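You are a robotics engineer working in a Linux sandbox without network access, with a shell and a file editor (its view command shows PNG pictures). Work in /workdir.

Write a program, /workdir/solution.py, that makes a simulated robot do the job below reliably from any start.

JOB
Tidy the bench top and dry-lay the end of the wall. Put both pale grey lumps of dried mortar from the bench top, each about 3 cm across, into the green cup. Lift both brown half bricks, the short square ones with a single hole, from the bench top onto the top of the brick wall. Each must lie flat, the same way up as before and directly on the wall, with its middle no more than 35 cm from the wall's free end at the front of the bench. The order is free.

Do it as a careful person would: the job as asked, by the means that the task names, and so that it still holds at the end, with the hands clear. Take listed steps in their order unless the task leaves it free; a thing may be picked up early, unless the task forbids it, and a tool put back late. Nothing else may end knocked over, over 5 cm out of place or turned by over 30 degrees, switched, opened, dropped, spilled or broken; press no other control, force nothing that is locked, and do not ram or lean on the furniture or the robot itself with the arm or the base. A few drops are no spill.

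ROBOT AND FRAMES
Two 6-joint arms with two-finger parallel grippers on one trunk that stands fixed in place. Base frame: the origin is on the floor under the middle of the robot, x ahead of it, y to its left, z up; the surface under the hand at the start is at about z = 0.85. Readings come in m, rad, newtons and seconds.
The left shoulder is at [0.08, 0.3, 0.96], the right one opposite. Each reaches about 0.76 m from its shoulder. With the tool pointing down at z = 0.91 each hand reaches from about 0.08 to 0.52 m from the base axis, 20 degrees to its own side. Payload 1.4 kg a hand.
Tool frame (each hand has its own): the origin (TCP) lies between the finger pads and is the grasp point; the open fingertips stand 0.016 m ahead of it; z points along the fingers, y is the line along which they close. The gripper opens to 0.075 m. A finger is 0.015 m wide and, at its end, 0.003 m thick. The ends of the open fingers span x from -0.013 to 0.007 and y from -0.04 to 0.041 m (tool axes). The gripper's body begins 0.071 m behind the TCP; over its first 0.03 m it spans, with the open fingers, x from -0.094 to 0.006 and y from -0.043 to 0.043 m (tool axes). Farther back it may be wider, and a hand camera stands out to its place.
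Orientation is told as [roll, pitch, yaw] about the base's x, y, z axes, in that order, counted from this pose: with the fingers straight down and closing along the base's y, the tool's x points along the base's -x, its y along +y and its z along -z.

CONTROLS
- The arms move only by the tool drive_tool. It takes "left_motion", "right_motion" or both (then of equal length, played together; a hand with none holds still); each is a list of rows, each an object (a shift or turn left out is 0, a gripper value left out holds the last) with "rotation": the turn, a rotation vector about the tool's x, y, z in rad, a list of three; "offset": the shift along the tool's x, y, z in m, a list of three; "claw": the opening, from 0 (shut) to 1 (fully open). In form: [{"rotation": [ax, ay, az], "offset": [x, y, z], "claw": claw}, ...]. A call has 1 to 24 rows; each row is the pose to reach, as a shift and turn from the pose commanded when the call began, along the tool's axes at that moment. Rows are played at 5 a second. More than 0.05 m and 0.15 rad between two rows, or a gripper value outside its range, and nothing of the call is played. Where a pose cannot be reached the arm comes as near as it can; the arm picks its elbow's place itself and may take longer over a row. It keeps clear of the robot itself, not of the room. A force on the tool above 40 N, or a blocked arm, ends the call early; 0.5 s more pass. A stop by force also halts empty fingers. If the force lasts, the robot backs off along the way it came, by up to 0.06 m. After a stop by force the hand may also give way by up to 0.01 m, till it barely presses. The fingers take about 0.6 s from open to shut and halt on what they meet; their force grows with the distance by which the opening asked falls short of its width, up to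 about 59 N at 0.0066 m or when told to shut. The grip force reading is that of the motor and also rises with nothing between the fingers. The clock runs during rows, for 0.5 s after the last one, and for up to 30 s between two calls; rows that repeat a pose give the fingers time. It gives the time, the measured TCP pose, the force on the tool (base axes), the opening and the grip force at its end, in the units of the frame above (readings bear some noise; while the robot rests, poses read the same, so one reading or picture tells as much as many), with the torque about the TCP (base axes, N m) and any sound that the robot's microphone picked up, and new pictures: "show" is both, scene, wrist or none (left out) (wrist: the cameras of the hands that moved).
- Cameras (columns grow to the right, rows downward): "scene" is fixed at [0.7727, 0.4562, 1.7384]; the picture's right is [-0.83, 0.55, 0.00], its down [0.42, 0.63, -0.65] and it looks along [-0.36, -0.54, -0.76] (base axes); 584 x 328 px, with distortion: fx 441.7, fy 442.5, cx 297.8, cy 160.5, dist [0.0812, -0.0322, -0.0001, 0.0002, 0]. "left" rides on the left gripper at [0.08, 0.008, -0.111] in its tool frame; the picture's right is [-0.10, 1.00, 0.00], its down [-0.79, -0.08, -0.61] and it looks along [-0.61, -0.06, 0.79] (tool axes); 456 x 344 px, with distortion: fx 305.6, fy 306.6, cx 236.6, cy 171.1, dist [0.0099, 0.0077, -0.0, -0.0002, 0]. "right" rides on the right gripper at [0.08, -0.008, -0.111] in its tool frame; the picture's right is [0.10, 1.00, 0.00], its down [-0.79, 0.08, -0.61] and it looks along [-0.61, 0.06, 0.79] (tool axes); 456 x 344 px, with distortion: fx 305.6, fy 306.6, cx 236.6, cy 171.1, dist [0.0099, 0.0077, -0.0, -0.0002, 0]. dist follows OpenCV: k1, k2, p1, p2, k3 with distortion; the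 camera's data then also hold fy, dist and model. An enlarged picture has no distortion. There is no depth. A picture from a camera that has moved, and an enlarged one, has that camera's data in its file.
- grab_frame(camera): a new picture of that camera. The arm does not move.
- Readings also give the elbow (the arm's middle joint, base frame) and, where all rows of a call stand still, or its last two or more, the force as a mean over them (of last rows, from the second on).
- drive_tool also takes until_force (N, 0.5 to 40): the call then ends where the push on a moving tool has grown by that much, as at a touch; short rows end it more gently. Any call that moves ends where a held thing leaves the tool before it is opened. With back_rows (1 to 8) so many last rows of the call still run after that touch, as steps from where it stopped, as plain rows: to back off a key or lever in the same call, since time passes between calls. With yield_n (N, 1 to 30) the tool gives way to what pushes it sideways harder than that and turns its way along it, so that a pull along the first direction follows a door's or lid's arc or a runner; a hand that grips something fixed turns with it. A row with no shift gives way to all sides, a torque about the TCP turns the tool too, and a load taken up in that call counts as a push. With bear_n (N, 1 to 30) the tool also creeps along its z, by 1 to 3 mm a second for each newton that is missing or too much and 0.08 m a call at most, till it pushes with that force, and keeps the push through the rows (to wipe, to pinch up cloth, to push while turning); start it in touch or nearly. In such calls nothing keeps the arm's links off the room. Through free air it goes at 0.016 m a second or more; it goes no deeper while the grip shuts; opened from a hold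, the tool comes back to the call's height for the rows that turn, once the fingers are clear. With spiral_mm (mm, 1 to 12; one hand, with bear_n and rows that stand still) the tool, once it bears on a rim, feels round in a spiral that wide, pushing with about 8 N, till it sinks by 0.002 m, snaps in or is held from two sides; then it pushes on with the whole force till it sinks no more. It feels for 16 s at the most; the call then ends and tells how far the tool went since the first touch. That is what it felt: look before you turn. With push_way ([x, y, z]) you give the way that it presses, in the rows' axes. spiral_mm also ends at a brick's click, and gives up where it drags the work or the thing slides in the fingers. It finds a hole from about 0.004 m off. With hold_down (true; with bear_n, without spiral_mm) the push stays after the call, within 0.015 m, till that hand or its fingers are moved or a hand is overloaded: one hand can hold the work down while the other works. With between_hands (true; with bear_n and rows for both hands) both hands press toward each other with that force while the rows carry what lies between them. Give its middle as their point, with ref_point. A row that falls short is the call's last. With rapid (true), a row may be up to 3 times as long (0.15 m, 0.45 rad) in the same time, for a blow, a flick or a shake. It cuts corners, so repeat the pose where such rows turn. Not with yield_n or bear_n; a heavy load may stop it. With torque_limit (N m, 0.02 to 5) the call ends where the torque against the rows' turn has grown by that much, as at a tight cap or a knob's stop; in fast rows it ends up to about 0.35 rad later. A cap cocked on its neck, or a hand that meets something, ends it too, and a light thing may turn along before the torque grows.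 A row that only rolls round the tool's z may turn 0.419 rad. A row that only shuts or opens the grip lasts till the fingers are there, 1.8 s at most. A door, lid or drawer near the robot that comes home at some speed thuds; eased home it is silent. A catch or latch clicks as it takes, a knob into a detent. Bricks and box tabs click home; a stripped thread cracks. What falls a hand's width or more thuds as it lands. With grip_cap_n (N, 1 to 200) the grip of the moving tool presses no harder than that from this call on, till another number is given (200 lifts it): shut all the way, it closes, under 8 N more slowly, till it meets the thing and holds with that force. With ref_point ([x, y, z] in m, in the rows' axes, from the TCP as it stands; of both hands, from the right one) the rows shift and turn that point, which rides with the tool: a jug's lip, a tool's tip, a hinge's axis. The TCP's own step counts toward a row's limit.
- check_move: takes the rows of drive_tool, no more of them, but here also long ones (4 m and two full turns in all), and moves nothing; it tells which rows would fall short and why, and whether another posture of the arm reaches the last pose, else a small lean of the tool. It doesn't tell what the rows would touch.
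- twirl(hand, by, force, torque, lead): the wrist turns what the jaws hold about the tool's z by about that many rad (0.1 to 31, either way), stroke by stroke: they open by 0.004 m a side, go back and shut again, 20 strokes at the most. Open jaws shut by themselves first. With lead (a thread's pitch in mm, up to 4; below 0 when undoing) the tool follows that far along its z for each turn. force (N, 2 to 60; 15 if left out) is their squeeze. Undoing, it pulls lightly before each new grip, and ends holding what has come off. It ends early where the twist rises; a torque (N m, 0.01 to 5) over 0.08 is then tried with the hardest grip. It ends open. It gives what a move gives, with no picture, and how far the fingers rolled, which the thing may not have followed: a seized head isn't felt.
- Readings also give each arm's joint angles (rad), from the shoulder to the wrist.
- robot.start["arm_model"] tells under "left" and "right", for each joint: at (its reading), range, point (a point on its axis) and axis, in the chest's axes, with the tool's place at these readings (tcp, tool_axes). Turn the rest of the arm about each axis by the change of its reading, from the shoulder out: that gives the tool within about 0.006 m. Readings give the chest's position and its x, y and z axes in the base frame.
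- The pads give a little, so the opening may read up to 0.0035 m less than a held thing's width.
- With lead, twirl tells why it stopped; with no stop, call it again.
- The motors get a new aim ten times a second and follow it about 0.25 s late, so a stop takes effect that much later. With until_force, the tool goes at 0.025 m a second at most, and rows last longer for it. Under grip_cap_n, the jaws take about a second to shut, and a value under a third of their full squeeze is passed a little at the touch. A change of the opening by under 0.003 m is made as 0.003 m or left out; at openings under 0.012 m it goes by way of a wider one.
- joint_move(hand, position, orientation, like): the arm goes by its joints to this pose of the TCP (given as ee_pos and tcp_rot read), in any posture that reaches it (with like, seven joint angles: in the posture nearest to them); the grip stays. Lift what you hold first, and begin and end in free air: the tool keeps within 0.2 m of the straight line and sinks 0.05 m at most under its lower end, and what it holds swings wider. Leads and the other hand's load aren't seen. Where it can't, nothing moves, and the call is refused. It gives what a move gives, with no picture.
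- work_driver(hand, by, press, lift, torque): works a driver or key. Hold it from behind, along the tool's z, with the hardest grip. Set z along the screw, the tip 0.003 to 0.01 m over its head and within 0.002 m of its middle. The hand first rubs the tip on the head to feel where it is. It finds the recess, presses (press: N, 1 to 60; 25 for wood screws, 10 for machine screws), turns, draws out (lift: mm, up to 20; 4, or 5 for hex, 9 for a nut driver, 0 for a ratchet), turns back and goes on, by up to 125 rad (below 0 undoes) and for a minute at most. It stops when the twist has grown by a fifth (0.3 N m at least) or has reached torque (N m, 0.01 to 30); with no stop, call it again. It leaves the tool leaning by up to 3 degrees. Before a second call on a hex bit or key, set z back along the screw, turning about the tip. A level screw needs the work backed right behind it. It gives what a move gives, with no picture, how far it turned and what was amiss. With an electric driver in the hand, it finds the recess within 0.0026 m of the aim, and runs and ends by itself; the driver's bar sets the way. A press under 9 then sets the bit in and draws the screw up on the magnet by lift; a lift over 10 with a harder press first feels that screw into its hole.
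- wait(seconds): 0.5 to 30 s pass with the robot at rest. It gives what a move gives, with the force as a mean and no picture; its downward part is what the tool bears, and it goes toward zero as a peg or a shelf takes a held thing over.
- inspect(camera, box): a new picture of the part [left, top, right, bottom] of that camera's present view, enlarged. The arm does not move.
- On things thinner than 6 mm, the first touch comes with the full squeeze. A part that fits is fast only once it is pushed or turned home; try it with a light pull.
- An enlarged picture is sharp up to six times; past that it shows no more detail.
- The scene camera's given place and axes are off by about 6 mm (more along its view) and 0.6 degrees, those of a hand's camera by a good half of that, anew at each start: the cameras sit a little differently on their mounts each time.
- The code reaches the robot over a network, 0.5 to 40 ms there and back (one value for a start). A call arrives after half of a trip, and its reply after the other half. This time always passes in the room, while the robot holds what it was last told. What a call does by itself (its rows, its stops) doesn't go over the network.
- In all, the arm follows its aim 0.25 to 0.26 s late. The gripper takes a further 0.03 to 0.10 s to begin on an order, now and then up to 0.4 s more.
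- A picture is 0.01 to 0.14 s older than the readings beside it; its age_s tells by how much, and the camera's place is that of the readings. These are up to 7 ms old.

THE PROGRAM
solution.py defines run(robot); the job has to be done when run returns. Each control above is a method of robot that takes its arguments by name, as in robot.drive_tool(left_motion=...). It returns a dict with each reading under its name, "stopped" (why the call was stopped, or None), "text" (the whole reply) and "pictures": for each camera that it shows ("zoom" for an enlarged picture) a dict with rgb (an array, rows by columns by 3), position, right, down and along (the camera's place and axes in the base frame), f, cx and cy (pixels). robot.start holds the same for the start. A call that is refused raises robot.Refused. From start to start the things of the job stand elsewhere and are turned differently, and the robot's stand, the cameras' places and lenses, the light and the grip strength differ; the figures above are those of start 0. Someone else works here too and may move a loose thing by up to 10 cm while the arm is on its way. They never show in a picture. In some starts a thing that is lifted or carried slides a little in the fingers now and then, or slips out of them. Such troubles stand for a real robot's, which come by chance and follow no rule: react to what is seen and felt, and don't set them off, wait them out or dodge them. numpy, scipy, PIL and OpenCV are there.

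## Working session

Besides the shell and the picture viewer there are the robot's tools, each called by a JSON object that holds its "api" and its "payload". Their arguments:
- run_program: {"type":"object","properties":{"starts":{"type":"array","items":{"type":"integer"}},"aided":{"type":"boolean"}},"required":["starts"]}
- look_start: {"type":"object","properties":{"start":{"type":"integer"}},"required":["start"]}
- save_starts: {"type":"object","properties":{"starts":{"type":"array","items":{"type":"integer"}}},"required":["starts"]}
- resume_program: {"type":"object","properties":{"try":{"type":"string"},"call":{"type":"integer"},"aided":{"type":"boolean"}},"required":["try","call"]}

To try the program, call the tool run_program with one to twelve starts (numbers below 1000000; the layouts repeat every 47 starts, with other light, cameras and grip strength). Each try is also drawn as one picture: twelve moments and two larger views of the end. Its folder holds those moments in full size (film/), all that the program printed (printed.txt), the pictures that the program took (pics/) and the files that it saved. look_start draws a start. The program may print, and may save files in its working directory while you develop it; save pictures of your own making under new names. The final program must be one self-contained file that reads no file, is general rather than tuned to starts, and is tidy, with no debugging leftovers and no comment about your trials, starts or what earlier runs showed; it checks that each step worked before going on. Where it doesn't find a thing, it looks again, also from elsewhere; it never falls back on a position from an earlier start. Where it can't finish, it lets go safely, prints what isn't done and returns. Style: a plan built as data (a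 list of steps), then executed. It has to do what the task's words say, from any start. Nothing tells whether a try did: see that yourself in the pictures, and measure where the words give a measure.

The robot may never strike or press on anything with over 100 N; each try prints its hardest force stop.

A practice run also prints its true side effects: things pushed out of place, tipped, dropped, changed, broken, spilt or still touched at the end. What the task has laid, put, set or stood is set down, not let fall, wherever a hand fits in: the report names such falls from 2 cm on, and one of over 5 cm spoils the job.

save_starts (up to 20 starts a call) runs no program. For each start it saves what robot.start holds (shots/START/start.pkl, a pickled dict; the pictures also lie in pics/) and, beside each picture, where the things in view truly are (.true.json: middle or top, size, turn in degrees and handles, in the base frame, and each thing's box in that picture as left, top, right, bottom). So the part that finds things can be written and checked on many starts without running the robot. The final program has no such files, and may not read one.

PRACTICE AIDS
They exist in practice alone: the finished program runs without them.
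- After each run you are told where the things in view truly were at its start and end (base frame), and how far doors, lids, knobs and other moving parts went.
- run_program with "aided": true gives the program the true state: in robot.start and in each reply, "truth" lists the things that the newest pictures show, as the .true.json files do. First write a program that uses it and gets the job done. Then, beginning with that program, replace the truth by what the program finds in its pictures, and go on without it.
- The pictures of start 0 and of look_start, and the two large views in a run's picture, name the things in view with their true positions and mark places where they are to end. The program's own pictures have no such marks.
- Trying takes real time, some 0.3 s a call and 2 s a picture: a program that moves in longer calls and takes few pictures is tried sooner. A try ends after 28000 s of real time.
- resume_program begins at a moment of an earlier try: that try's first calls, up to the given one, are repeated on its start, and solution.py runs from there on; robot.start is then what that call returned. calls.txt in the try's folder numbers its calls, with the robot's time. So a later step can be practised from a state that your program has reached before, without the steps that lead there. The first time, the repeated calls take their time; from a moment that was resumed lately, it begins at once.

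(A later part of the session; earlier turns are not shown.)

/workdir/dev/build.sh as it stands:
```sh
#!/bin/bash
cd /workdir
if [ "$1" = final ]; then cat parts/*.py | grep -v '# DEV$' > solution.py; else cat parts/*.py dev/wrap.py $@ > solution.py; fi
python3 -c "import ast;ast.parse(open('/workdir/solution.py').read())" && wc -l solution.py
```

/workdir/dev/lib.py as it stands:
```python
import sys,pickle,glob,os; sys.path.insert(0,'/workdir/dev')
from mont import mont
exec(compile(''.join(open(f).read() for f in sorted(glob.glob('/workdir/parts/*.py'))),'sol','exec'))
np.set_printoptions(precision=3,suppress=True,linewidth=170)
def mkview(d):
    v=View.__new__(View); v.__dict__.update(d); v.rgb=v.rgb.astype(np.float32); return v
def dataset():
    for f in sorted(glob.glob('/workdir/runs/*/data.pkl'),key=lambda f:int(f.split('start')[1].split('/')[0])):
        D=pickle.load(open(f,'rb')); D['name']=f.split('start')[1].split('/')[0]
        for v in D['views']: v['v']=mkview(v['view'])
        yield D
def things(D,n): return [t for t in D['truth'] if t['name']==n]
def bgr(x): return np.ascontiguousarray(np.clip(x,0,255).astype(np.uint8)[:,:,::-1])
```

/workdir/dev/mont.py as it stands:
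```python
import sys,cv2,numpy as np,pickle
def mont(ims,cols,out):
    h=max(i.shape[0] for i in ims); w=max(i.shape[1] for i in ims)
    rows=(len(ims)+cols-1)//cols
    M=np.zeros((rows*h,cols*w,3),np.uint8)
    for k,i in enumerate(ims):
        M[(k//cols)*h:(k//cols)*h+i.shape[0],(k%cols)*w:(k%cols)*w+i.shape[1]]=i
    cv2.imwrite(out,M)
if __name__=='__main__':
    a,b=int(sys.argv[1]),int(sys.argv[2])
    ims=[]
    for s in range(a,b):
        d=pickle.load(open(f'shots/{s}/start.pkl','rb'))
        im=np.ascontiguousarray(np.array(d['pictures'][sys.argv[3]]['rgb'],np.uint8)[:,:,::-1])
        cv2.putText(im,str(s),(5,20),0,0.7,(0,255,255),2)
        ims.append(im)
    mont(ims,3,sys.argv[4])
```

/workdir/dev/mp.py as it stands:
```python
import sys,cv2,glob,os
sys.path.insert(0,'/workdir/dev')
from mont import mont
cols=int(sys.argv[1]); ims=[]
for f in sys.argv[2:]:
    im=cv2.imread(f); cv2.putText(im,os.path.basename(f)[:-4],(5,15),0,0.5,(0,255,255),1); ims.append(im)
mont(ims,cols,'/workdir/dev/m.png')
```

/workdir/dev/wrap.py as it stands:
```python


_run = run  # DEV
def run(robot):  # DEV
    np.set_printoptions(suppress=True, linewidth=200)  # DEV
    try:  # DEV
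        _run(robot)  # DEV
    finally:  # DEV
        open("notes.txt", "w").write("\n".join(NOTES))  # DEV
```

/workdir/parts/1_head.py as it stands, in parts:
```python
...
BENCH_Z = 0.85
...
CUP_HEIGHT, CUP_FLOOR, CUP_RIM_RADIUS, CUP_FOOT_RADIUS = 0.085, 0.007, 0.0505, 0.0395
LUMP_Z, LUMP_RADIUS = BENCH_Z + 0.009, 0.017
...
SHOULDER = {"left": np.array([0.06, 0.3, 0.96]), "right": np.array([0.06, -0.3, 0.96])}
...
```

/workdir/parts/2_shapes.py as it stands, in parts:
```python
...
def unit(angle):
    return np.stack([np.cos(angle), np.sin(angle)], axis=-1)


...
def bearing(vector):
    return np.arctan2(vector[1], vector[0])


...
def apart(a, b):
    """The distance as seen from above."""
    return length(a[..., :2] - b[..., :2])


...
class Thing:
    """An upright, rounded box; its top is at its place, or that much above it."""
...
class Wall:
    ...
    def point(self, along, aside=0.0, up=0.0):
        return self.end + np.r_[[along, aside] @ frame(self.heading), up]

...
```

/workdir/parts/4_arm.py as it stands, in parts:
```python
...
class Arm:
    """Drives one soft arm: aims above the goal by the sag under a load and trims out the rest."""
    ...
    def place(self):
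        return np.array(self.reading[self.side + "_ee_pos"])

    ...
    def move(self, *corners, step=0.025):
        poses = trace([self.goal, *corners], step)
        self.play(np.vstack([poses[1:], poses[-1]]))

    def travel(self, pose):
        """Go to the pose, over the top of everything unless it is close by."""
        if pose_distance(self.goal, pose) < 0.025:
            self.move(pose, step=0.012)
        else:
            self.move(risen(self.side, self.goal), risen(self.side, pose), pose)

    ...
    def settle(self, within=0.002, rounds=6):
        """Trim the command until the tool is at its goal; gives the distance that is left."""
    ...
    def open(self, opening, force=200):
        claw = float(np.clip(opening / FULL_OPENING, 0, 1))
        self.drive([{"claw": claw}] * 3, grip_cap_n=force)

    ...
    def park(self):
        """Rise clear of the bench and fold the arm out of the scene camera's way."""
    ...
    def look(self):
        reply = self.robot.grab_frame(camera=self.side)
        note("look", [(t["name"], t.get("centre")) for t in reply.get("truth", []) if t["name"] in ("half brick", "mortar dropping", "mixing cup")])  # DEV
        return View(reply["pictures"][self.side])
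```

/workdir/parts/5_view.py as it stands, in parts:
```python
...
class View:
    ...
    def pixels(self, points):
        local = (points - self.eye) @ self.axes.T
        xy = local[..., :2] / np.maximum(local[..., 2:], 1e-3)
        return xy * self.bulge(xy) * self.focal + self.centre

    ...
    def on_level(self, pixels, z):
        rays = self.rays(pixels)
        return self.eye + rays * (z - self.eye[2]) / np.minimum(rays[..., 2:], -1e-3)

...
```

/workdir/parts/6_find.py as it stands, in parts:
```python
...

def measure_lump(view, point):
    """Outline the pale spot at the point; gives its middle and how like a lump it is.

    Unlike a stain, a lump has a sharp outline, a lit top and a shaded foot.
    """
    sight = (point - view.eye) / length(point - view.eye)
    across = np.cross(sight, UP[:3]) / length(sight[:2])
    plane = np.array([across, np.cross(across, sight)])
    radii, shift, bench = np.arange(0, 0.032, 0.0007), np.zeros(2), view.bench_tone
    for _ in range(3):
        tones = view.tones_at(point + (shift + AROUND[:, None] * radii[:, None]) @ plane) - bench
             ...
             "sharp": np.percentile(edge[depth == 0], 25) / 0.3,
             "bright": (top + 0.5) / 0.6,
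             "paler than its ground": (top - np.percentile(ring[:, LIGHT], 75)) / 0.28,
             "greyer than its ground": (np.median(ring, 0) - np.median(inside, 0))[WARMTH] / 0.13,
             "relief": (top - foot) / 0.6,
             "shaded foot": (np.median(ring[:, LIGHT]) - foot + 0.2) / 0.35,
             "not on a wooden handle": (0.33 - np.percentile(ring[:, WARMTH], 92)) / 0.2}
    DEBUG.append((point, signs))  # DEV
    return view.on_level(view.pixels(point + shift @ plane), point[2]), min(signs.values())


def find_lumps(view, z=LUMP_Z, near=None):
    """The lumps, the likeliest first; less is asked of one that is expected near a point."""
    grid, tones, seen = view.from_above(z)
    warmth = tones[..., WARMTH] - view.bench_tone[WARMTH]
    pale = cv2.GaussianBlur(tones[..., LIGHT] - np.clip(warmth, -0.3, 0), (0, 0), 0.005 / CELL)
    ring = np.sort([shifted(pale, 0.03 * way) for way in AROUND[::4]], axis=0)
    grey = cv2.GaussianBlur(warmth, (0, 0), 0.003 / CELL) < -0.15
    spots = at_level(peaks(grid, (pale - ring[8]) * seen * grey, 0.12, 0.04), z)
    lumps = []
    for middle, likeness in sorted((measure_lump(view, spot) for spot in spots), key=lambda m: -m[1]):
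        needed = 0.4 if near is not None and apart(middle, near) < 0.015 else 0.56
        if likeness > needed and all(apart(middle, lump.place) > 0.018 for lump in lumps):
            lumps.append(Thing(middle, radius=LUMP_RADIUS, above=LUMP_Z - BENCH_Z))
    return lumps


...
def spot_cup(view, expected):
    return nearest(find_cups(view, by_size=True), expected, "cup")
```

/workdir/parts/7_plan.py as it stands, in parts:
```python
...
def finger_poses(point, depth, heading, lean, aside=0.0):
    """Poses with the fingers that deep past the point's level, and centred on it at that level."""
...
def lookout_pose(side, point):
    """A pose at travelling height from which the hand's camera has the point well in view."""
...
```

```bash
cd /workdir && wc -l parts/*; cut -c1-210 runs/011_start1/notes.txt | sed 's/  */ /g' | grep -v '^\(left\|right\|chest\|time\)' | head -175
```

```text
   69 parts/1_head.py
   89 parts/2_shapes.py
   64 parts/3_kin.py
  147 parts/4_arm.py
  100 parts/5_view.py
  274 parts/6_find.py
  147 parts/7_plan.py
  247 parts/8_job.py
 1137 total
===== gauge the wall's end
 left 22 goal [0.17 0.47 1. 1. 0.2 ] miss [ 1. 3. -0. -2. 1.] w 0.075 F [1.9, 1.9, 2.1] 
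 right 10 goal [ 0.24 -0.28 1. 0.1 0.2 ] miss [ 1. 1. 2. 0. -1.] w 0.075 F [1.2, -0.6, 2.5] 
wall fit [ 0.3095 -0.4517 0.894 0.0067 0. ] -0.9217 21
 right 12 goal [ 0.2895 -0.4518 0.964 0.0067 0.3 ] miss [10. -1. 16. 33. 54.] w 0.075 F [0.7, 5.4, 4.4] 
look [('mortar dropping', [0.332, 0.078, 0.86]), ('mixing cup', [0.42, 0.222, 0.893]), ('mortar dropping', [0.444, 0.038, 0.858]), ('half brick', [0.46, -0.254, 0.878]), ('half brick', [0.421, -0.085, 0.878])]
wall fit [ 0.3067 -0.4394 0.8927 -0.0271 0.0784] -0.8867 43
 right 12 goal [ 0.24 -0.28 1. 0.1 0.2 ] miss [3. 1. 1. 3. 6.] w 0.075 F [2.4, -2.0, 3.2] 
===== lay the first half brick on the wall
survey {'bricks': [[0.456, -0.25, 0.907], [0.417, -0.08, 0.907]], 'lumps': [[0.442, 0.044, 0.859], [0.328, 0.083, 0.859]], 'cups': [[0.414, 0.23, 0.935]], 'blocks': [[0.624, 0.065, 0.907], [0.626, 0.01, 0.907],
 right 3 goal [ 0.24 -0.28 1. 0.1 0.2 ] miss [2. 0. 1. 3. 6.] w 0.054 F [1.7, -1.8, 0.6] 
 right 11 goal [ 0.4167 -0.2549 1. 0.1259 0.1 ] miss [ -2. -1. 1. -13. 5.] w 0.054 F [-5.3, -0.6, -2.2] 
look [('mortar dropping', [0.332, 0.078, 0.86]), ('mixing cup', [0.42, 0.222, 0.893]), ('mortar dropping', [0.444, 0.038, 0.858]), ('half brick', [0.46, -0.254, 0.878]), ('half brick', [0.421, -0.085, 0.878])]
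spotted [ 0.4586 -0.2592 0.9065] 0.2618 mapped [ 0.4564 -0.2498 0.907 ]
 right 9 goal [ 0.447 -0.2323 0.9486 0.2618 0.4 ] miss [ 0. -2. -2. -5. -9.] w 0.054 F [7.9, 0.9, 2.4] 
look [('mortar dropping', [0.332, 0.078, 0.86]), ('mixing cup', [0.42, 0.222, 0.893]), ('mortar dropping', [0.444, 0.038, 0.858]), ('half brick', [0.46, -0.254, 0.878]), ('half brick', [0.421, -0.085, 0.878])]
spotted [ 0.4591 -0.2555 0.9057] 0.2443 mapped [ 0.4564 -0.2498 0.907 ]
 right 4 goal [ 0.4479 -0.2284 0.9298 0.2443 0.4 ] miss [ 2. -0. 6. 4. 8.] w 0.054 F [0.1, -0.8, 1.6] 
 right 2 goal [ 0.4479 -0.2284 0.9298 0.2443 0.4 ] miss [-1. -0. -1. -2. -2.] w 0.054 F [-1.1, -0.8, 1.5] 
 right 2 goal [ 0.4479 -0.2284 0.9298 0.2443 0.4 ] miss [-1. -0. -3. -2. -4.] w 0.054 F [-2.5, -1.5, 0.1] 
 right 2 goal [ 0.4479 -0.2284 0.9298 0.2443 0.4 ] miss [-1. 0. -2. -2. -4.] w 0.054 F [-4.2, -1.5, -0.7] 
 right 2 goal [ 0.4479 -0.2284 0.9298 0.2443 0.4 ] miss [ 0. 0. -1. 2. 0.] w 0.054 F [-4.5, -0.3, -1.4] 
 right 6 goal [ 0.4479 -0.2284 0.9028 0.2443 0.4 ] miss [ 2. 1. 6. 4. 10.] w 0.054 F [0.2, -0.8, 1.8] 
 right 2 goal [ 0.4479 -0.2284 0.9028 0.2443 0.4 ] miss [-1. -0. -1. 2. 0.] w 0.054 F [1.0, -0.5, 1.5] 
 right 3 goal [ 0.4479 -0.2284 0.9028 0.2443 0.4 ] miss [-1. 1. -1. 1. -2.] w 0.03 F [-0.3, -0.1, 1.6] 
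 right 8 goal [ 0.4479 -0.2284 0.9028 0.2443 0.4 ] miss [-0. 1. -0. -0. 3.] w 0.03 F [0.5, 1.5, -4.7] 
 right 6 goal [ 0.4479 -0.2284 0.9278 0.2443 0.4 ] miss [ -5. 1. -15. -5. -30.] w 0.03 F [-1.1, -0.3, -10.4] 
 right 2 goal [ 0.4479 -0.2284 0.9278 0.2443 0.4 ] miss [-0. 1. -0. -6. -9.] w 0.03 F [0.5, 0.2, -10.5] 
 right 18 goal [ 0.4873 -0.4092 0.9718 0.0067 0.4 ] miss [-4. 2. 10. -3. 7.] w 0.03 F [-6.6, 3.0, -11.1] 
 right 2 goal [ 0.4873 -0.4092 0.9718 0.0067 0.4 ] miss [ 1. 1. 4. 0. 10.] w 0.03 F [-1.9, 0.9, -7.0] 
 right 2 goal [ 0.4873 -0.4092 0.9718 0.0067 0.4 ] miss [ 0. 0. -1. 0. -4.] w 0.03 F [-2.9, 2.0, -8.2] 
 right 8 goal [ 0.4873 -0.4092 0.9408 0.0067 0.4 ] miss [ 1. -0. 10. 0. 5.] w 0.03 F [5.1, -0.5, 1.2] 
 right 8 goal [ 0.4873 -0.4092 0.9408 0.0067 0.4 ] miss [1. 0. 7. 5. 2.] w 0.03 F [-3.5, 2.4, 3.4] 
 right 3 goal [ 0.4873 -0.4092 0.9408 0.0067 0.4 ] miss [ 5. -3. 4. 5. 13.] w 0.0539 F [-0.8, 1.0, 1.7] 
 right 10 goal [ 0.4873 -0.4092 0.9918 0.0067 0.4 ] miss [ 4. -4. -2. 7. 8.] w 0.0539 F [-5.9, 2.3, -2.7] 
look [('mortar dropping', [0.332, 0.078, 0.86]), ('mixing cup', [0.42, 0.222, 0.893]), ('mortar dropping', [0.444, 0.038, 0.858]), ('half brick', [0.494, -0.441, 0.922]), ('half brick', [0.421, -0.085, 0.878])]
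 right 15 goal [ 0.24 -0.28 1. 0.1 0.2 ] miss [10. -2. 0. 13. 17.] w 0.0539 F [2.9, -1.0, 2.6] 
===== lay the second half brick on the wall
survey {'bricks': [[0.417, -0.08, 0.907]], 'lumps': [[0.442, 0.044, 0.859], [0.328, 0.083, 0.859]], 'cups': [[0.414, 0.23, 0.935]], 'blocks': [[0.624, 0.065, 0.907], [0.626, 0.01, 0.907], [0.617, 0.269, 0.925],
 right 3 goal [ 0.24 -0.28 1. 0.1 0.2 ] miss [ 3. -1. 1. 2. 10.] w 0.0539 F [2.0, -0.9, 1.3] 
 right 13 goal [ 0.383 -0.1007 1. 0.5529 0.1 ] miss [ 0. -3. 2. -8. 5.] w 0.0539 F [-4.4, -2.9, -2.7] 
look [('mortar dropping', [0.332, 0.078, 0.86]), ('mixing cup', [0.42, 0.222, 0.893]), ('mortar dropping', [0.444, 0.038, 0.858]), ('half brick', [0.494, -0.441, 0.922]), ('half brick', [0.421, -0.085, 0.878])]
spotted [ 0.4235 -0.0926 0.9086] 0.0175 mapped [ 0.417 -0.0797 0.907 ]
 right 12 goal [ 0.4187 -0.0637 0.9506 0.0175 0.4 ] miss [ -0. 0. -3. 4. -14.] w 0.0539 F [5.0, 3.0, 2.2] 
look [('mortar dropping', [0.332, 0.078, 0.86]), ('mixing cup', [0.42, 0.222, 0.893]), ('mortar dropping', [0.444, 0.038, 0.858]), ('half brick', [0.494, -0.441, 0.922]), ('half brick', [0.369, -0.046, 0.878])]
!!!!! the hand's camera does not show the half brick
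 right 16 goal [ 0.24 -0.28 1. 0.1 0.2 ] miss [ 4. 1. 1. -4. 6.] w 0.0539 F [1.7, 1.8, 2.2] 
===== lay the second half brick on the wall
survey {'bricks': [[0.365, -0.041, 0.907]], 'lumps': [[0.442, 0.044, 0.859], [0.328, 0.083, 0.859]], 'cups': [[0.414, 0.23, 0.935]], 'blocks': [[0.626, 0.01, 0.907], [0.624, 0.065, 0.907], [0.617, 0.269, 0.925]
 right 3 goal [ 0.24 -0.28 1. 0.1 0.2 ] miss [ 3. -0. 1. -4. 6.] w 0.0539 F [1.9, 1.3, 1.1] 
 right 13 goal [ 0.3344 -0.0669 1. 0.7042 0.1 ] miss [-1. -2. 2. -7. 8.] w 0.0539 F [-4.6, -3.4, -2.2] 
look [('mortar dropping', [0.332, 0.078, 0.86]), ('mixing cup', [0.42, 0.222, 0.893]), ('mortar dropping', [0.444, 0.038, 0.858]), ('half brick', [0.494, -0.441, 0.922]), ('half brick', [0.369, -0.046, 0.878])]
spotted [ 0.3737 -0.0547 0.9088] 0.0 mapped [ 0.3649 -0.041 0.907 ]
 right 14 goal [ 0.3694 -0.0257 0.9509 0. 0.4 ] miss [-0. 0. 1. 3. -5.] w 0.0539 F [3.8, 3.8, 3.1] 
look [('mortar dropping', [0.332, 0.078, 0.86]), ('mixing cup', [0.42, 0.222, 0.893]), ('mortar dropping', [0.444, 0.038, 0.858]), ('half brick', [0.494, -0.441, 0.922]), ('half brick', [0.369, -0.046, 0.878])]
spotted [ 0.374 -0.0517 0.9093] 1.5533 mapped [ 0.3649 -0.041 0.907 ]
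 right 4 goal [ 0.3703 -0.0226 0.9333 -0.0175 0.4 ] miss [ 1. 0. 6. -2. 3.] w 0.0539 F [-0.5, 0.0, 1.9] 
 right 2 goal [ 0.3703 -0.0226 0.9333 -0.0175 0.4 ] miss [ 0. 0. -1. -2. 1.] w 0.0539 F [1.1, 0.8, 1.2] 
 right 6 goal [ 0.3703 -0.0226 0.9063 -0.0175 0.4 ] miss [ 0. 0. -1. -2. 1.] w 0.0539 F [0.7, -0.2, 1.9] 
 right 3 goal [ 0.3703 -0.0226 0.9063 -0.0175 0.4 ] miss [ 1. 2. -1. -6. 5.] w 0.0301 F [-0.6, -0.1, 1.8] 
 right 8 goal [ 0.3703 -0.0226 0.9063 -0.0175 0.4 ] miss [ 2. 3. 0. -5. 12.] w 0.03 F [-2.0, -2.1, -7.2] 
 right 6 goal [ 0.3703 -0.0226 0.9313 -0.0175 0.4 ] miss [ 0. 2. -12. -2. -6.] w 0.03 F [-1.3, -0.2, -10.6] 
 right 2 goal [ 0.3703 -0.0226 0.9313 -0.0175 0.4 ] miss [-0. 1. -3. -2. -7.] w 0.03 F [0.6, 0.5, -11.2] 
 right 24 goal [ 0.3638 -0.3355 0.9718 0.002 0.4 ] miss [ 20. 222. -15. -40. 85.] w 0.0 F [-0.9, -0.6, 0.2] stopped in row 8 (right hand): the held thing left the tool; the commanded pose is now the m
stopped in row 8 (right hand): the held thing left the tool; the commanded pose is now the measured one
!!!!! the right arm was stopped: stopped in row 8 (right hand): the held thing left the tool; the commanded pose is now the measured one
 right 13 goal [ 0.24 -0.28 1. 0.1 0.2 ] miss [ 3. 0. 0. -3. 8.] w 0.0 F [2.1, 1.8, 0.9] 
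===== put the first lump into the cup
survey {'bricks': [[0.363, -0.093, 0.907]], 'lumps': [[0.442, 0.044, 0.859], [0.328, 0.083, 0.859]], 'cups': [[0.414, 0.23, 0.935]], 'blocks': [[0.626, 0.01, 0.907], [0.624, 0.065, 0.907], [0.616, 0.269, 0.925]
cup room 0.0027 [-0.004 0. -0.06 ]
cup room -0.0102 [ 0.008 0.012 -0.06 ]
cup room 0.0027 [-0.004 0. -0.06 ]
cup room -0.0102 [ 0.008 0.012 -0.06 ]
 left 3 goal [0.17 0.47 1. 1. 0.2 ] miss [-1. 1. -1. 0. 1.] w 0.062 F [-0.3, 0.7, 0.6] 
 left 23 goal [ 0.3752 0.0887 1. -0.5905 0.1 ] miss [-1. 2. -0. 10. 10.] w 0.062 F [-3.2, 2.8, -1.0] 
look [('mortar dropping', [0.332, 0.078, 0.86]), ('mixing cup', [0.42, 0.222, 0.893]), ('mortar dropping', [0.444, 0.038, 0.858]), ('half brick', [0.494, -0.441, 0.922]), ('half brick', [0.367, -0.098, 0.878])]
spotted [0.4439 0.0205 0.859 ] 0.0 mapped [0.4416 0.0442 0.859 ]
 left 10 goal [ 0.4405 0.023 0.9121 -0.6292 0.3 ] miss [ -1. 2. -8. 4. -17.] w 0.062 F [9.1, -5.7, 0.3] 
 left 2 goal [ 0.4405 0.023 0.9121 -0.6292 0.3 ] miss [-1. 2. -3. 0. -8.] w 0.062 F [-0.5, 0.4, -2.5] 
look [('mortar dropping', [0.332, 0.078, 0.86]), ('mixing cup', [0.42, 0.222, 0.893]), ('mortar dropping', [0.444, 0.038, 0.858]), ('half brick', [0.494, -0.441, 0.922]), ('half brick', [0.367, -0.098, 0.878])]
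spotted [0.4416 0.0269 0.859 ] 0.0 mapped [0.4416 0.0442 0.859 ]
 left 6 goal [ 0.4381 0.0293 0.8751 -0.6213 0.3 ] miss [-1. -1. 0. -5. -2.] w 0.062 F [4.1, -3.9, -0.3] 
 left 2 goal [ 0.4381 0.0293 0.8691 -0.6213 0.3 ] miss [ 0. -1. 3. -4. 4.] w 0.062 F [3.0, -2.8, -0.4] 
 left 2 goal [ 0.4381 0.0293 0.8631 -0.6213 0.3 ] miss [ 1. -1. 8. -4. 5.] w 0.062 F [4.9, -4.6, 3.7] 
touch 0.0043
look [('mortar dropping', [0.332, 0.078, 0.86]), ('mixing cup', [0.42, 0.222, 0.893]), ('mortar dropping', [0.444, 0.038, 0.858]), ('half brick', [0.494, -0.441, 0.922]), ('half brick', [0.367, -0.098, 0.878])]
close [0.4378 0.0338 0.8633] [-4.3454 8.485 2. ]
 left 8 goal [ 0.4344 0.0363 0.8734 -0.6213 0.3 ] miss [ 1. -2. 6. -2. 18.] w 0.062 F [3.0, -2.5, 1.1] 
 left 2 goal [ 0.4344 0.0363 0.8734 -0.6213 0.3 ] miss [ 0. -0. 5. 2. 11.] w 0.062 F [-2.4, 1.0, 0.0] 
 left 2 goal [ 0.4344 0.0363 0.8734 -0.6213 0.3 ] miss [-1. 0. -2. -4. -8.] w 0.062 F [0.3, 0.1, 0.3] 
 left 2 goal [ 0.4344 0.0363 0.8734 -0.6213 0.3 ] miss [-0. 0. -2. -4. -8.] w 0.062 F [-0.7, 0.4, -0.1] 
 left 2 goal [ 0.4344 0.0363 0.8734 -0.6213 0.3 ] miss [ 1. -0. -2. 2. -3.] w 0.062 F [0.9, -0.2, 0.2] 
 left 2 goal [ 0.4344 0.0363 0.8734 -0.6213 0.3 ] miss [ 1. -0. -2. -2. -2.] w 0.062 F [3.6, -2.6, 0.2] 
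 left 2 goal [ 0.4344 0.0363 0.8734 -0.6213 0.3 ] miss [ 0. -0. -2. 0. -1.] w 0.062 F [4.3, -3.5, 0.5] 
look [('mortar dropping', [0.332, 0.078, 0.86]), ('mixing cup', [0.42, 0.222, 0.893]), ('mortar dropping', [0.444, 0.038, 0.858]), ('half brick', [0.494, -0.441, 0.922]), ('half brick', [0.367, -0.098, 0.878])]
close [0.4393 0.0345 0.8633] [1.126 0.86 1.9 ]
 left 3 goal [ 0.4344 0.0363 0.8734 -0.6213 0.3 ] miss [-2. 0. -2. 0. -3.] w 0.0057 F [1.4, -1.2, -1.0] stopped in row 1 (left hand): the held thing left the tool; the commanded pose is now the measur
stopped in row 1 (left hand): the held thing left the tool; the commanded pose is now the measured one
!!!!! the left arm was stopped: stopped in row 1 (left hand): the held thing left the tool; the commanded pose is now the measured one
 left 24 goal [0.2075 0.4081 1. 0.7684 0.2139] miss [2. 3. 1. 2. 7.] w 0.0 F [2.2, -0.7, 0.6] 
 left 5 goal [0.17 0.47 1. 1. 0.2 ] miss [-2. -1. -2. 2. -5.] w 0.0 F [-0.7, -1.5, -1.7] 
===== put the first lump into the cup
survey {'bricks': [[0.363, -0.093, 0.907]], 'lumps': [[0.459, 0.032, 0.859], [0.328, 0.083, 0.859]], 'cups': [[0.414, 0.23, 0.935]], 'blocks': [[0.626, 0.01, 0.907], [0.624, 0.065, 0.907], [0.616, 0.269, 0.925]
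cup room 0.0027 [-0.004 0. -0.06 ]
cup room -0.0102 [ 0.008 0.012 -0.06 ]
cup room 0.0027 [-0.004 0. -0.06 ]
cup room -0.0102 [ 0.008 0.012 -0.06 ]
 left 3 goal [0.17 0.47 1. 1. 0.2 ] miss [-1. -1. -2. 3. -6.] w 0.062 F [-0.1, -0.6, -1.0] 
 left 23 goal [ 0.3925 0.0768 1. -0.5913 0.15 ] miss [0. 2. 2. 6. 5.] w 0.062 F [-4.8, 3.5, -4.4] 
look [('mortar dropping', [0.332, 0.078, 0.86]), ('mixing cup', [0.42, 0.222, 0.893]), ('mortar dropping', [0.461, 0.027, 0.858]), ('half brick', [0.494, -0.441, 0.922]), ('half brick', [0.367, -0.098, 0.878])]
spotted [0.4612 0.0092 0.859 ] 0.0 mapped [0.4589 0.0322 0.859 ]
 left 10 goal [ 0.4578 0.0116 0.9121 -0.6273 0.3 ] miss [ -0. 2. -6. 6. -14.] w 0.062 F [7.2, -5.4, 1.6] 
 left 2 goal [ 0.4578 0.0116 0.9121 -0.6273 0.3 ] miss [ -1. 2. -4. 4. -11.] w 0.062 F [3.0, -1.5, -0.8] 
look [('mortar dropping', [0.332, 0.078, 0.86]), ('mixing cup', [0.42, 0.222, 0.893]), ('mortar dropping', [0.461, 0.027, 0.858]), ('half brick', [0.494, -0.441, 0.922]), ('half brick', [0.367, -0.098, 0.878])]
spotted [0.4592 0.0159 0.859 ] 0.0 mapped [0.4589 0.0322 0.859 ]
 left 6 goal [ 0.4557 0.0183 0.8751 -0.6186 0.3 ] miss [-0. -1. 1. -6. -7.] w 0.062 F [4.1, -3.6, 0.9] 
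 left 2 goal [ 0.4557 0.0183 0.8691 -0.6186 0.3 ] miss [-0. -1. 3. -6. -3.] w 0.062 F [3.6, -2.4, 0.6] 
 left 2 goal [ 0.4557 0.0183 0.8631 -0.6186 0.3 ] miss [-0. -1. 8. -6. 4.] w 0.062 F [5.0, -4.2, 3.1] 
touch 0.0043
look [('mortar dropping', [0.332, 0.078, 0.86]), ('mixing cup', [0.42, 0.222, 0.893]), ('mortar dropping', [0.461, 0.027, 0.858]), ('half brick', [0.494, -0.441, 0.922]), ('half brick', [0.367, -0.098, 0.878])]
close [0.4552 0.0229 0.8633] [-3.6497 8.2788 2. ]
 left 8 goal [ 0.4518 0.0253 0.8734 -0.6186 0.3 ] miss [-1. -3. 3. -9. 7.] w 0.062 F [4.4, -2.8, 1.1] 
 left 2 goal [ 0.4518 0.0253 0.8734 -0.6186 0.3 ] miss [1. 0. 1. 1. 6.] w 0.062 F [3.3, -3.2, 0.2] 
look [('mortar dropping', [0.332, 0.078, 0.86]), ('mixing cup', [0.42, 0.222, 0.893]), ('mortar dropping', [0.461, 0.027, 0.858]), ('half brick', [0.494, -0.441, 0.922]), ('half brick', [0.367, -0.098, 0.878])]
close [0.4562 0.0229 0.8633] [ 0.0313 -0.1595 -1. ]
 left 3 goal [ 0.4518 0.0253 0.8734 -0.6186 0.3 ] miss [ 2. -1. 10. 1. 26.] w 0.0 F [1.8, -0.9, 1.3] 
 left 3 goal [ 0.4518 0.0253 0.8734 -0.6186 0.3 ] miss [ 1. -0. 7. 3. 16.] w 0.0539 F [-2.4, 2.7, 0.5] 
!!!!! the fingers closed to 0 mm, which is no proper hold
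 left 24 goal [0.2097 0.4069 1. 0.7688 0.2143] miss [ 1. 1. 2. 4. 13.] w 0.0539 F [4.7, 0.2, 3.4] 
 left 5 goal [0.17 0.47 1. 1. 0.2 ] miss [-3. -2. -0. 5. 2.] w 0.0539 F [-0.8, -1.4, -2.1] 
===== put the second lump into the cup
survey {'bricks': [[0.363, -0.093, 0.907]], 'lumps': [[0.462, 0.03, 0.859], [0.328, 0.083, 0.859]], 'cups': [[0.414, 0.23, 0.935]], 'blocks': [[0.624, 0.065, 0.907], [0.626, 0.01, 0.907], [0.616, 0.269, 0.925],
cup room 0.0027 [-0.004 0. -0.06 ]
cup room -0.0102 [ 0.008 0.012 -0.06 ]
 left 3 goal [0.17 0.47 1. 1. 0.2 ] miss [-1. -1. -1. 4. -4.] w 0.0619 F [-2.3, -1.0, -2.4] 
 left 24 goal [ 0.274 0.1272 1. -0.6792 0.1 ] miss [-1. 3. -0. 12. 5.] w 0.0619 F [-1.3, 2.2, -1.0] 
look [('mortar dropping', [0.332, 0.078, 0.86]), ('mixing cup', [0.42, 0.222, 0.893]), ('mortar dropping', [0.464, 0.025, 0.858]), ('half brick', [0.494, -0.441, 0.922]), ('half brick', [0.367, -0.098, 0.878])]
spotted [0.3302 0.0594 0.859 ] 0.0 mapped [0.3284 0.0833 0.859 ]
 left 10 goal [ 0.3271 0.0622 0.9121 -0.7275 0.3 ] miss [ 1. -1. 5. 5. 9.] w 0.0619 F [0.6, -0.2, 1.5] 
 left 2 goal [ 0.3271 0.0622 0.9121 -0.7275 0.3 ] miss [ 0. 1. -1. -1. 5.] w 0.0619 F [0.8, 0.1, 1.4] 
look [('mortar dropping', [0.332, 0.078, 0.86]), ('mixing cup', [0.42, 0.222, 0.893]), ('mortar dropping', [0.464, 0.025, 0.858]), ('half brick', [0.494, -0.441, 0.922]), ('half brick', [0.367, -0.098, 0.878])]
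spotted [0.3288 0.065 0.859 ] 0.0 mapped [0.3284 0.0833 0.859 ]
 left 6 goal [ 0.3257 0.0678 0.8751 -0.7183 0.3 ] miss [-2. 1. -2. -8. -0.] w 0.0619 F [1.0, -2.1, 1.1] 
 left 2 goal [ 0.3257 0.0678 0.8691 -0.7183 0.3 ] miss [-0. 0. 1. -6. 6.] w 0.0619 F [-0.5, -0.2, 3.3] 
 left 2 goal [ 0.3257 0.0678 0.8631 -0.7183 0.3 ] miss [-0. 0. 6. -6. 6.] w 0.0617 F [0.9, -0.5, 8.1] 
touch 0.0021
look [('mortar dropping', [0.332, 0.078, 0.86]), ('mixing cup', [0.42, 0.222, 0.893]), ('mortar dropping', [0.464, 0.025, 0.858]), ('half brick', [0.494, -0.441, 0.922]), ('half brick', [0.367, -0.098, 0.878])]
close [0.3274 0.0705 0.8611] [-1.2833 5.4895 2. ]
 left 7 goal [ 0.3242 0.0733 0.8712 -0.7183 0.3 ] miss [-0. -0. -2. -5. -2.] w 0.0619 F [0.7, -1.4, 0.1] 
 left 2 goal [ 0.3242 0.0733 0.8712 -0.7183 0.3 ] miss [-0. 0. -2. -5. -2.] w 0.0619 F [-3.5, 1.1, -1.0] 
 left 2 goal [ 0.3242 0.0733 0.8712 -0.7183 0.3 ] miss [-2. 1. -2. 0. -8.] w 0.0619 F [-0.1, -0.4, -1.1] 
 left 2 goal [ 0.3242 0.0733 0.8712 -0.7183 0.3 ] miss [-1. 1. -1. -1. -5.] w 0.0619 F [-0.3, 0.1, -0.8] 
look [('mortar dropping', [0.332, 0.078, 0.86]), ('mixing cup', [0.42, 0.222, 0.893]), ('mortar dropping', [0.464, 0.025, 0.858]), ('half brick', [0.494, -0.441, 0.922]), ('half brick', [0.367, -0.098, 0.878])]
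close [0.3283 0.0696 0.8611] [ 1.4079 -1.4816 0.7 ]
 left 3 goal [ 0.3242 0.0733 0.8712 -0.7183 0.3 ] miss [-1. -1. 2. 3. -0.] w 0.0225 F [0.5, 0.4, 1.7] 
 left 6 goal [ 0.3251 0.0723 0.9162 -0.7183 0.3 ] miss [ -3. 1. -5. 2. -13.] w 0.0221 F [0.7, -0.5, -1.5] 
 left 14 goal [ 0.3942 0.2338 1. -0.1955 0.1 ] miss [-1. 0. 2. -2. 10.] w 0.0221 F [-4.0, -0.4, -3.3] 
look [('mortar dropping', [0.397, 0.235, 0.991]), ('mixing cup', [0.42, 0.222, 0.893]), ('mortar dropping', [0.464, 0.025, 0.858]), ('half brick', [0.494, -0.441, 0.922]), ('half brick', [0.367, -0.098, 0.878])
spotted [0.4212 0.2165 0.9393] 0.0 mapped [0.4138 0.23 0.935 ]
cup room 0.0033 [-0.004 0. -0.06 ]
 left 7 goal [0.4133 0.2162 0.9823 0.0728 0.25 ] miss [ 0. 0. -2. -1. -16.] w 0.0218 F [4.6, 0.3, 1.3] 
look [('mortar dropping', [0.419, 0.219, 0.968]), ('mixing cup', [0.42, 0.222, 0.893]), ('mortar dropping', [0.464, 0.025, 0.858]), ('half brick', [0.494, -0.441, 0.922]), ('half brick', [0.367, -0.098, 0.878])
spotted [0.4207 0.2155 0.9388] 0.0 mapped [0.4138 0.23 0.935 ]
cup room 0.0035 [-0.004 0. -0.06 ]
 left 8 goal [0.4127 0.2152 0.9167 0.0699 0.25 ] miss [ 1. -0. 5. 3. 3.] w 0.0218 F [0.6, 0.1, 1.2] 
 left 2 goal [0.4127 0.2152 0.9167 0.0699 0.25 ] miss [-0. 0. -1. -2. 3.] w 0.0218 F [1.0, -0.3, 1.1] 
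 left 7 goal [0.4127 0.2152 0.8867 0.0699 0.25 ] miss [ 2. -0. 3. 0. 16.] w 0.0218 F [0.6, 0.3, 2.5] 
 left 2 goal [0.4127 0.2152 0.8867 0.0699 0.25 ] miss [ 0. -0. -0. 5. 5.] w 0.0218 F [-1.3, 0.7, 2.4] 
 left 3 goal [0.4127 0.2152 0.8867 0.0699 0.25 ] miss [ 0. -0. -0. 5. 6.] w 0.026 F [-0.6, 0.4, 1.8] 
 left 13 goal [0.4127 0.2152 0.9817 0.0699 0.25 ] miss [ -2. 0. -14. 2. -37.] w 0.0263 F [4.7, -1.0, -0.9] 
look [('mortar dropping', [0.416, 0.219, 0.946]), ('mixing cup', [0.42, 0.22, 0.975]), ('mortar dropping', [0.464, 0.025, 0.858]), ('half brick', [0.494, -0.441, 0.922]), ('half brick', [0.367, -0.098, 0.878])]
!!!!! the hand's camera does not show the cup
 left 18 goal [0.17 0.47 1. 1. 0.2 ] miss [ -1. -1. -5. 6. -20.] w 0.0265 F [-0.6, -1.6, -2.2] 
===== put the second lump into the cup
survey {'bricks': [[0.363, -0.093, 0.907]], 'lumps': [[0.461, 0.03, 0.859]], 'cups': [], 'blocks': [[0.626, 0.01, 0.907], [0.623, 0.065, 0.907], [0.616, 0.269, 0.925], [0.612, 0.326, 0.925]]}
```

View /workdir/runs/011_start1/film.png

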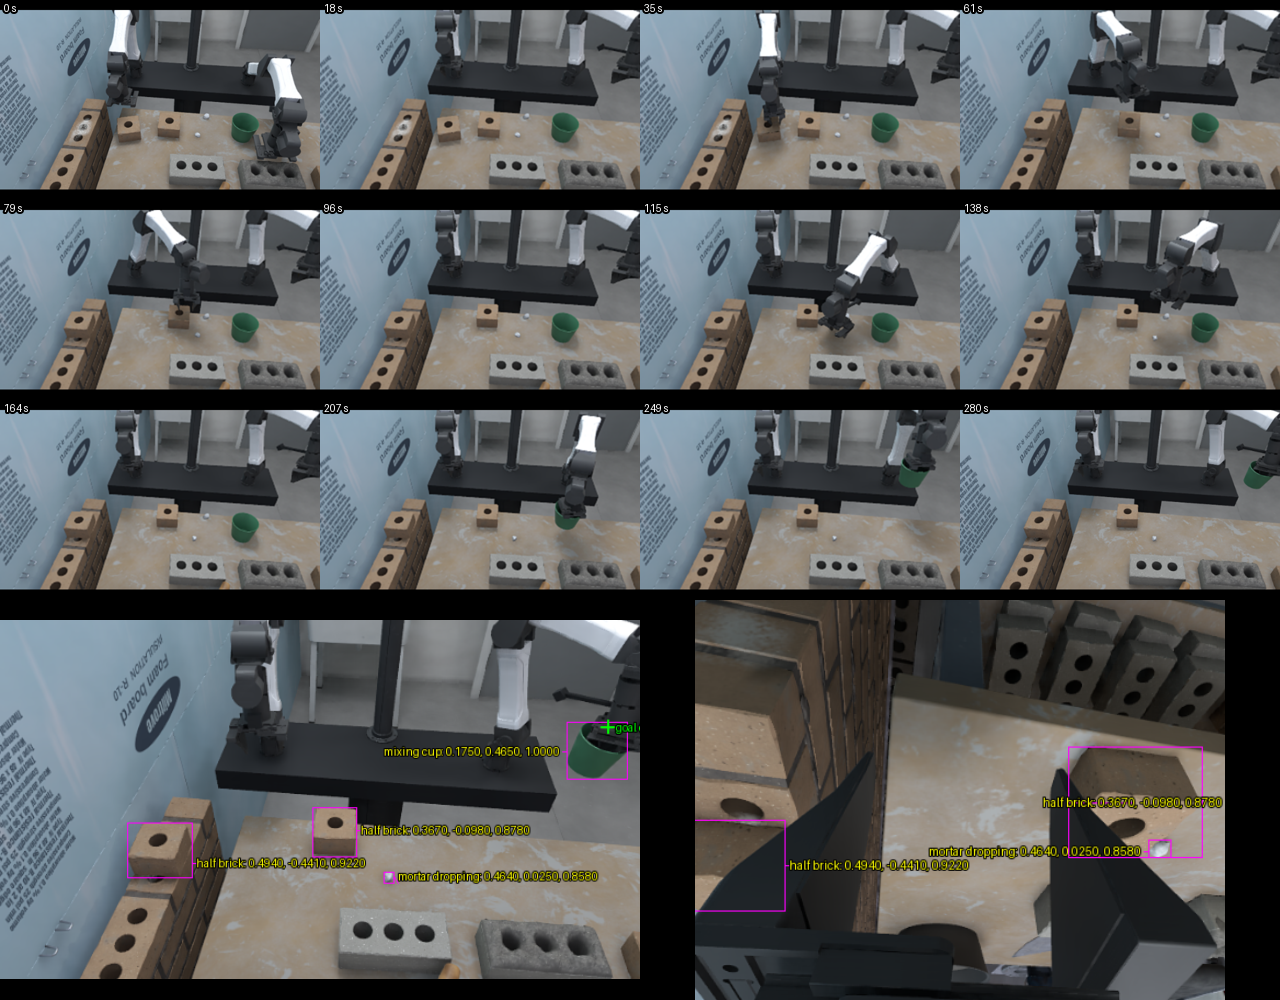

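```bash
cd /workdir/runs/011_start1 && ls pics | grep left.png | tr '\n' ' '; python3 /workdir/dev/mp.py 4 $(ls pics/*left.png | tail -n +3 | sed -n '1,3p;6,7p;9,14p')
```

```text
000_left.png 097_left.png 100_left.png 105_left.png 114_left.png 129_left.png 132_left.png 137_left.png 140_left.png 154_left.png 158_left.png 162_left.png 167_left.png 172_left.png 174_left.png 183_left.png 198_left.png 210_left.png 222_left.png 
```

View /workdir/dev/m.png

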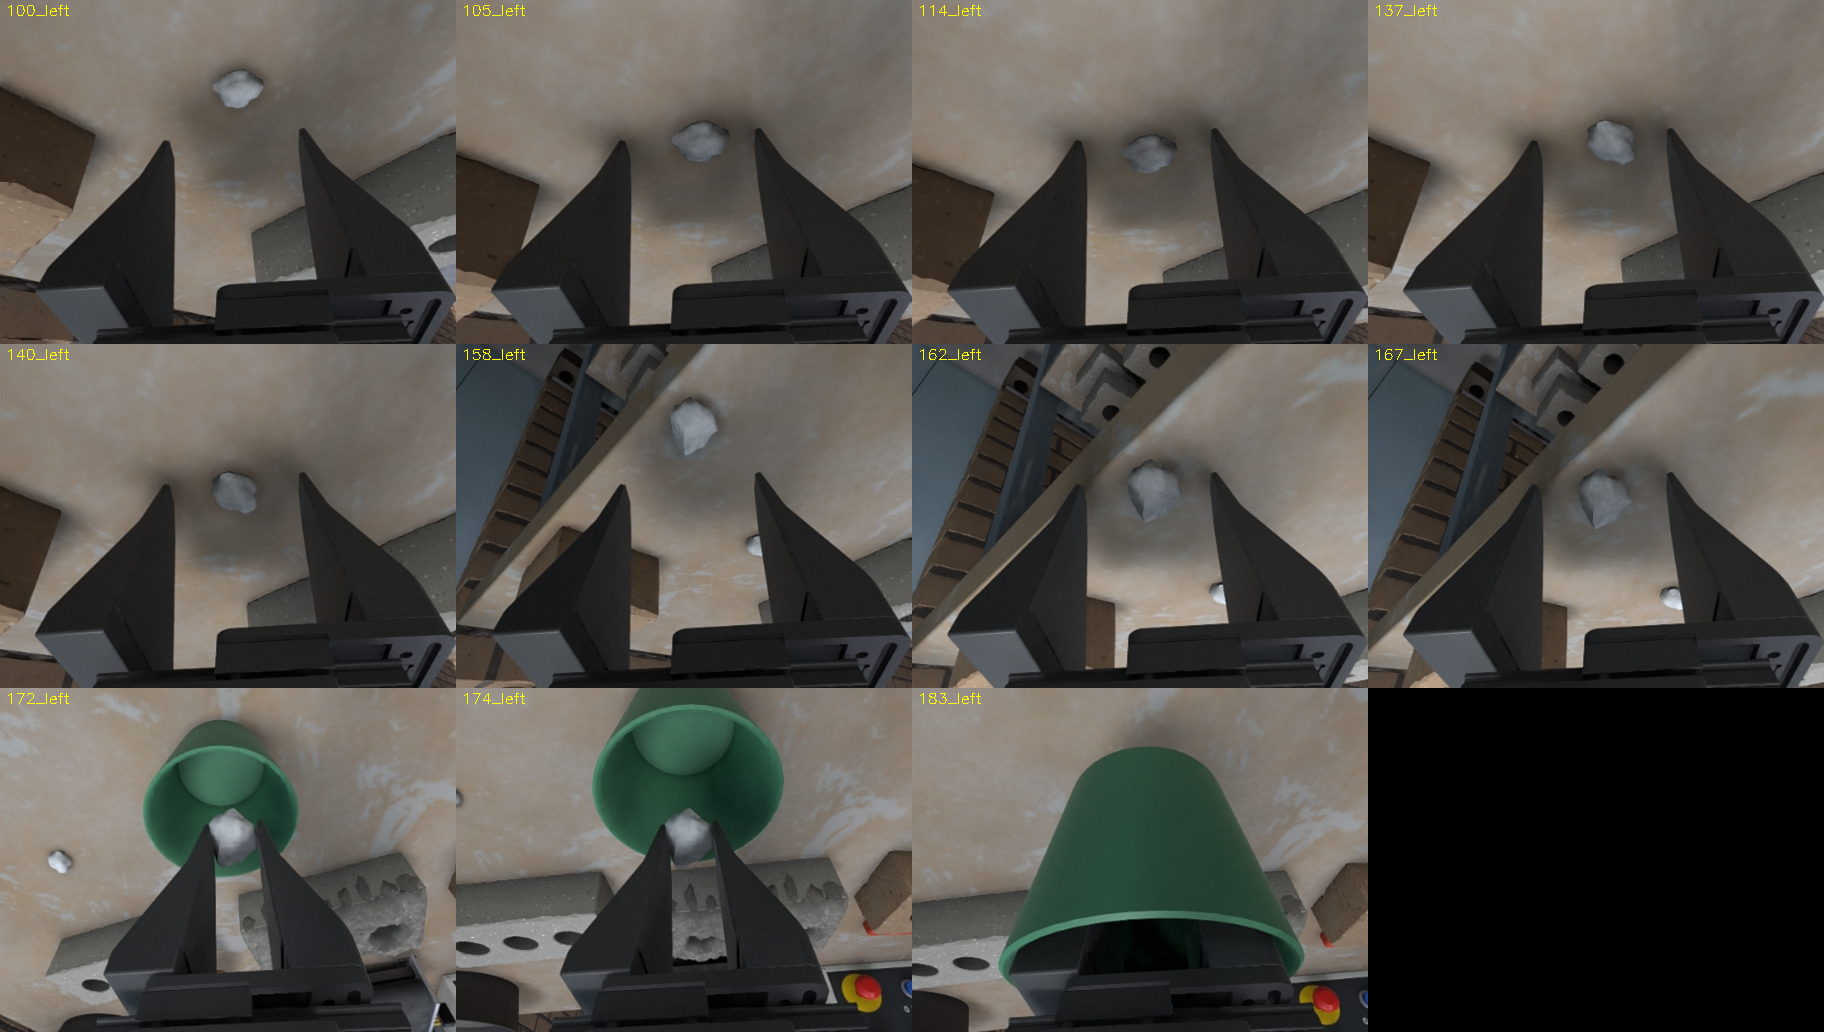

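```bash
cd /workdir && cat > dev/exp_cup.py <<'EOF'

def _run(robot):
    T=robot.start['truth']; L=Arm(robot,'left'); L.park(); L.open(0.0,20)
    c=[t for t in T if t['name']=='mixing cup'][0]['centre']; cup=Thing(np.r_[c[:2],0.935],radius=CUP_RIM_RADIUS)
    L.travel(lookout_pose('left',cup.place))
    for lean,fw in ((0.0,-0.015),(0.15,-0.008),(0.3,0.0),(0.45,0.008),(0.6,0.014),(0.75,0.02)):
        cup=spot_cup(L.look(),cup); h=bearing(cup.place-SHOULDER['left']); o=f'lean {lean} rim {cup.place[2]:.3f}'
        P=lambda up: finger_poses(cup.place+np.r_[fw*unit(h),CUP_FLOOR-CUP_HEIGHT+up+0.009],0.009,h,np.array([lean]))[0]
        L.travel(P(0.1)); L.settle()
        for up in (0.030,0.024,0.018,0.012,0.006):
            L.move(P(up),step=0.008); m=L.settle(0.0015,3)
            try: L.open(0.06,6)
            except Setback as e: o+=' stop'
            o+=f' | {up*1e3:.0f}{(L.place[2]-P(up)[2])*1e3:+.0f}: {L.opening*1e3:.0f}'
            L.open(0.0,20)
        print(o); L.move(P(0.1),step=0.01); L.travel(lookout_pose('left',cup.place))
EOF
dev/build.sh dev/exp_cup.py
cat > dev/t6.py <<'EOF'
exec(open('/workdir/dev/lib.py').read())
import collections
E=collections.defaultdict(list)
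for D in dataset():
    for V in D['views']:
        if V['tag'] not in('scene','lump'): continue
        for l in find_lumps(V['v']):
            for t in things(D,'mortar dropping'):
                if apart(l.place,np.array(t['centre']))<0.03: E[V['tag'],t['size'][0]].append(round((np.degrees(l.yaw)-t['yaw']+90)%180-90))
for k in E: print(k,E[k])
EOF
python3 - <<'EOF'
p='/workdir/parts/6_find.py'; s=open(p).read()
s=s.replace('''def measure_lump(view, point):
    """Outline the pale spot at the point; gives its middle and how like a lump it is.
''','''def long_axis(moments, sight):
    """The yaw of a flattish lump's long axis, from the moments of its outline as seen aslant."""
    steep, flat = -sight[2], 0.22 * (1 - sight[2]**2)
    along = (moments["mu02"] - flat * moments["mu20"]) / (steep**2 + flat)
    return bearing(sight) - np.arctan2(2 * moments["mu11"] / steep, along - moments["mu20"]) / 2


def measure_lump(view, point):
    """Outline the pale spot at the point; gives it as a lump, and how like one it is.
''')
s=s.replace('''    return view.on_level(view.pixels(point + shift @ plane), point[2]), min(signs.values())
''','''    lump = Thing(view.on_level(view.pixels(point + shift @ plane), point[2]),
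                 long_axis(moments, sight), radius=LUMP_RADIUS, above=LUMP_Z - BENCH_Z)
    return lump, min(signs.values())
''')
s=s.replace('''    for middle, likeness in sorted((measure_lump(view, spot) for spot in spots), key=lambda m: -m[1]):
        needed = 0.4 if near is not None and apart(middle, near) < 0.015 else 0.56
        if likeness > needed and all(apart(middle, lump.place) > 0.018 for lump in lumps):
            lumps.append(Thing(middle, radius=LUMP_RADIUS, above=LUMP_Z - BENCH_Z))
''','''    for lump, likeness in sorted((measure_lump(view, spot) for spot in spots), key=lambda m: -m[1]):
        needed = 0.4 if near is not None and apart(lump.place, near) < 0.015 else 0.56
        if likeness > needed and all(apart(lump.place, other.place) > 0.018 for other in lumps):
            lumps.append(lump)
''')
open(p,'w').write(s)
EOF
python3 dev/t6.py
```

```text
1162 solution.py
('scene', 0.034) [10, 21, -1, 3, 10, 5, 27, -8, 9, -16, 13, -6, 2, -6]
('scene', 0.027) [2, -8, -3, 2, -15, 5, -18, 1, -7, -5, -21, -14, -1, 1]
('lump', 0.034) [49, 47, 2, 15, 18, -7, -1, -4, 25, 22, 43, 20, 32, 31, 36, 14, 10, -9]
('lump', 0.027) [-10, 5, -11, -26, -14, 7, -14, -13, -3, 12, 10, 1, 3, -8, -30, -3, -16, 11, 5, -5, 15]
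```

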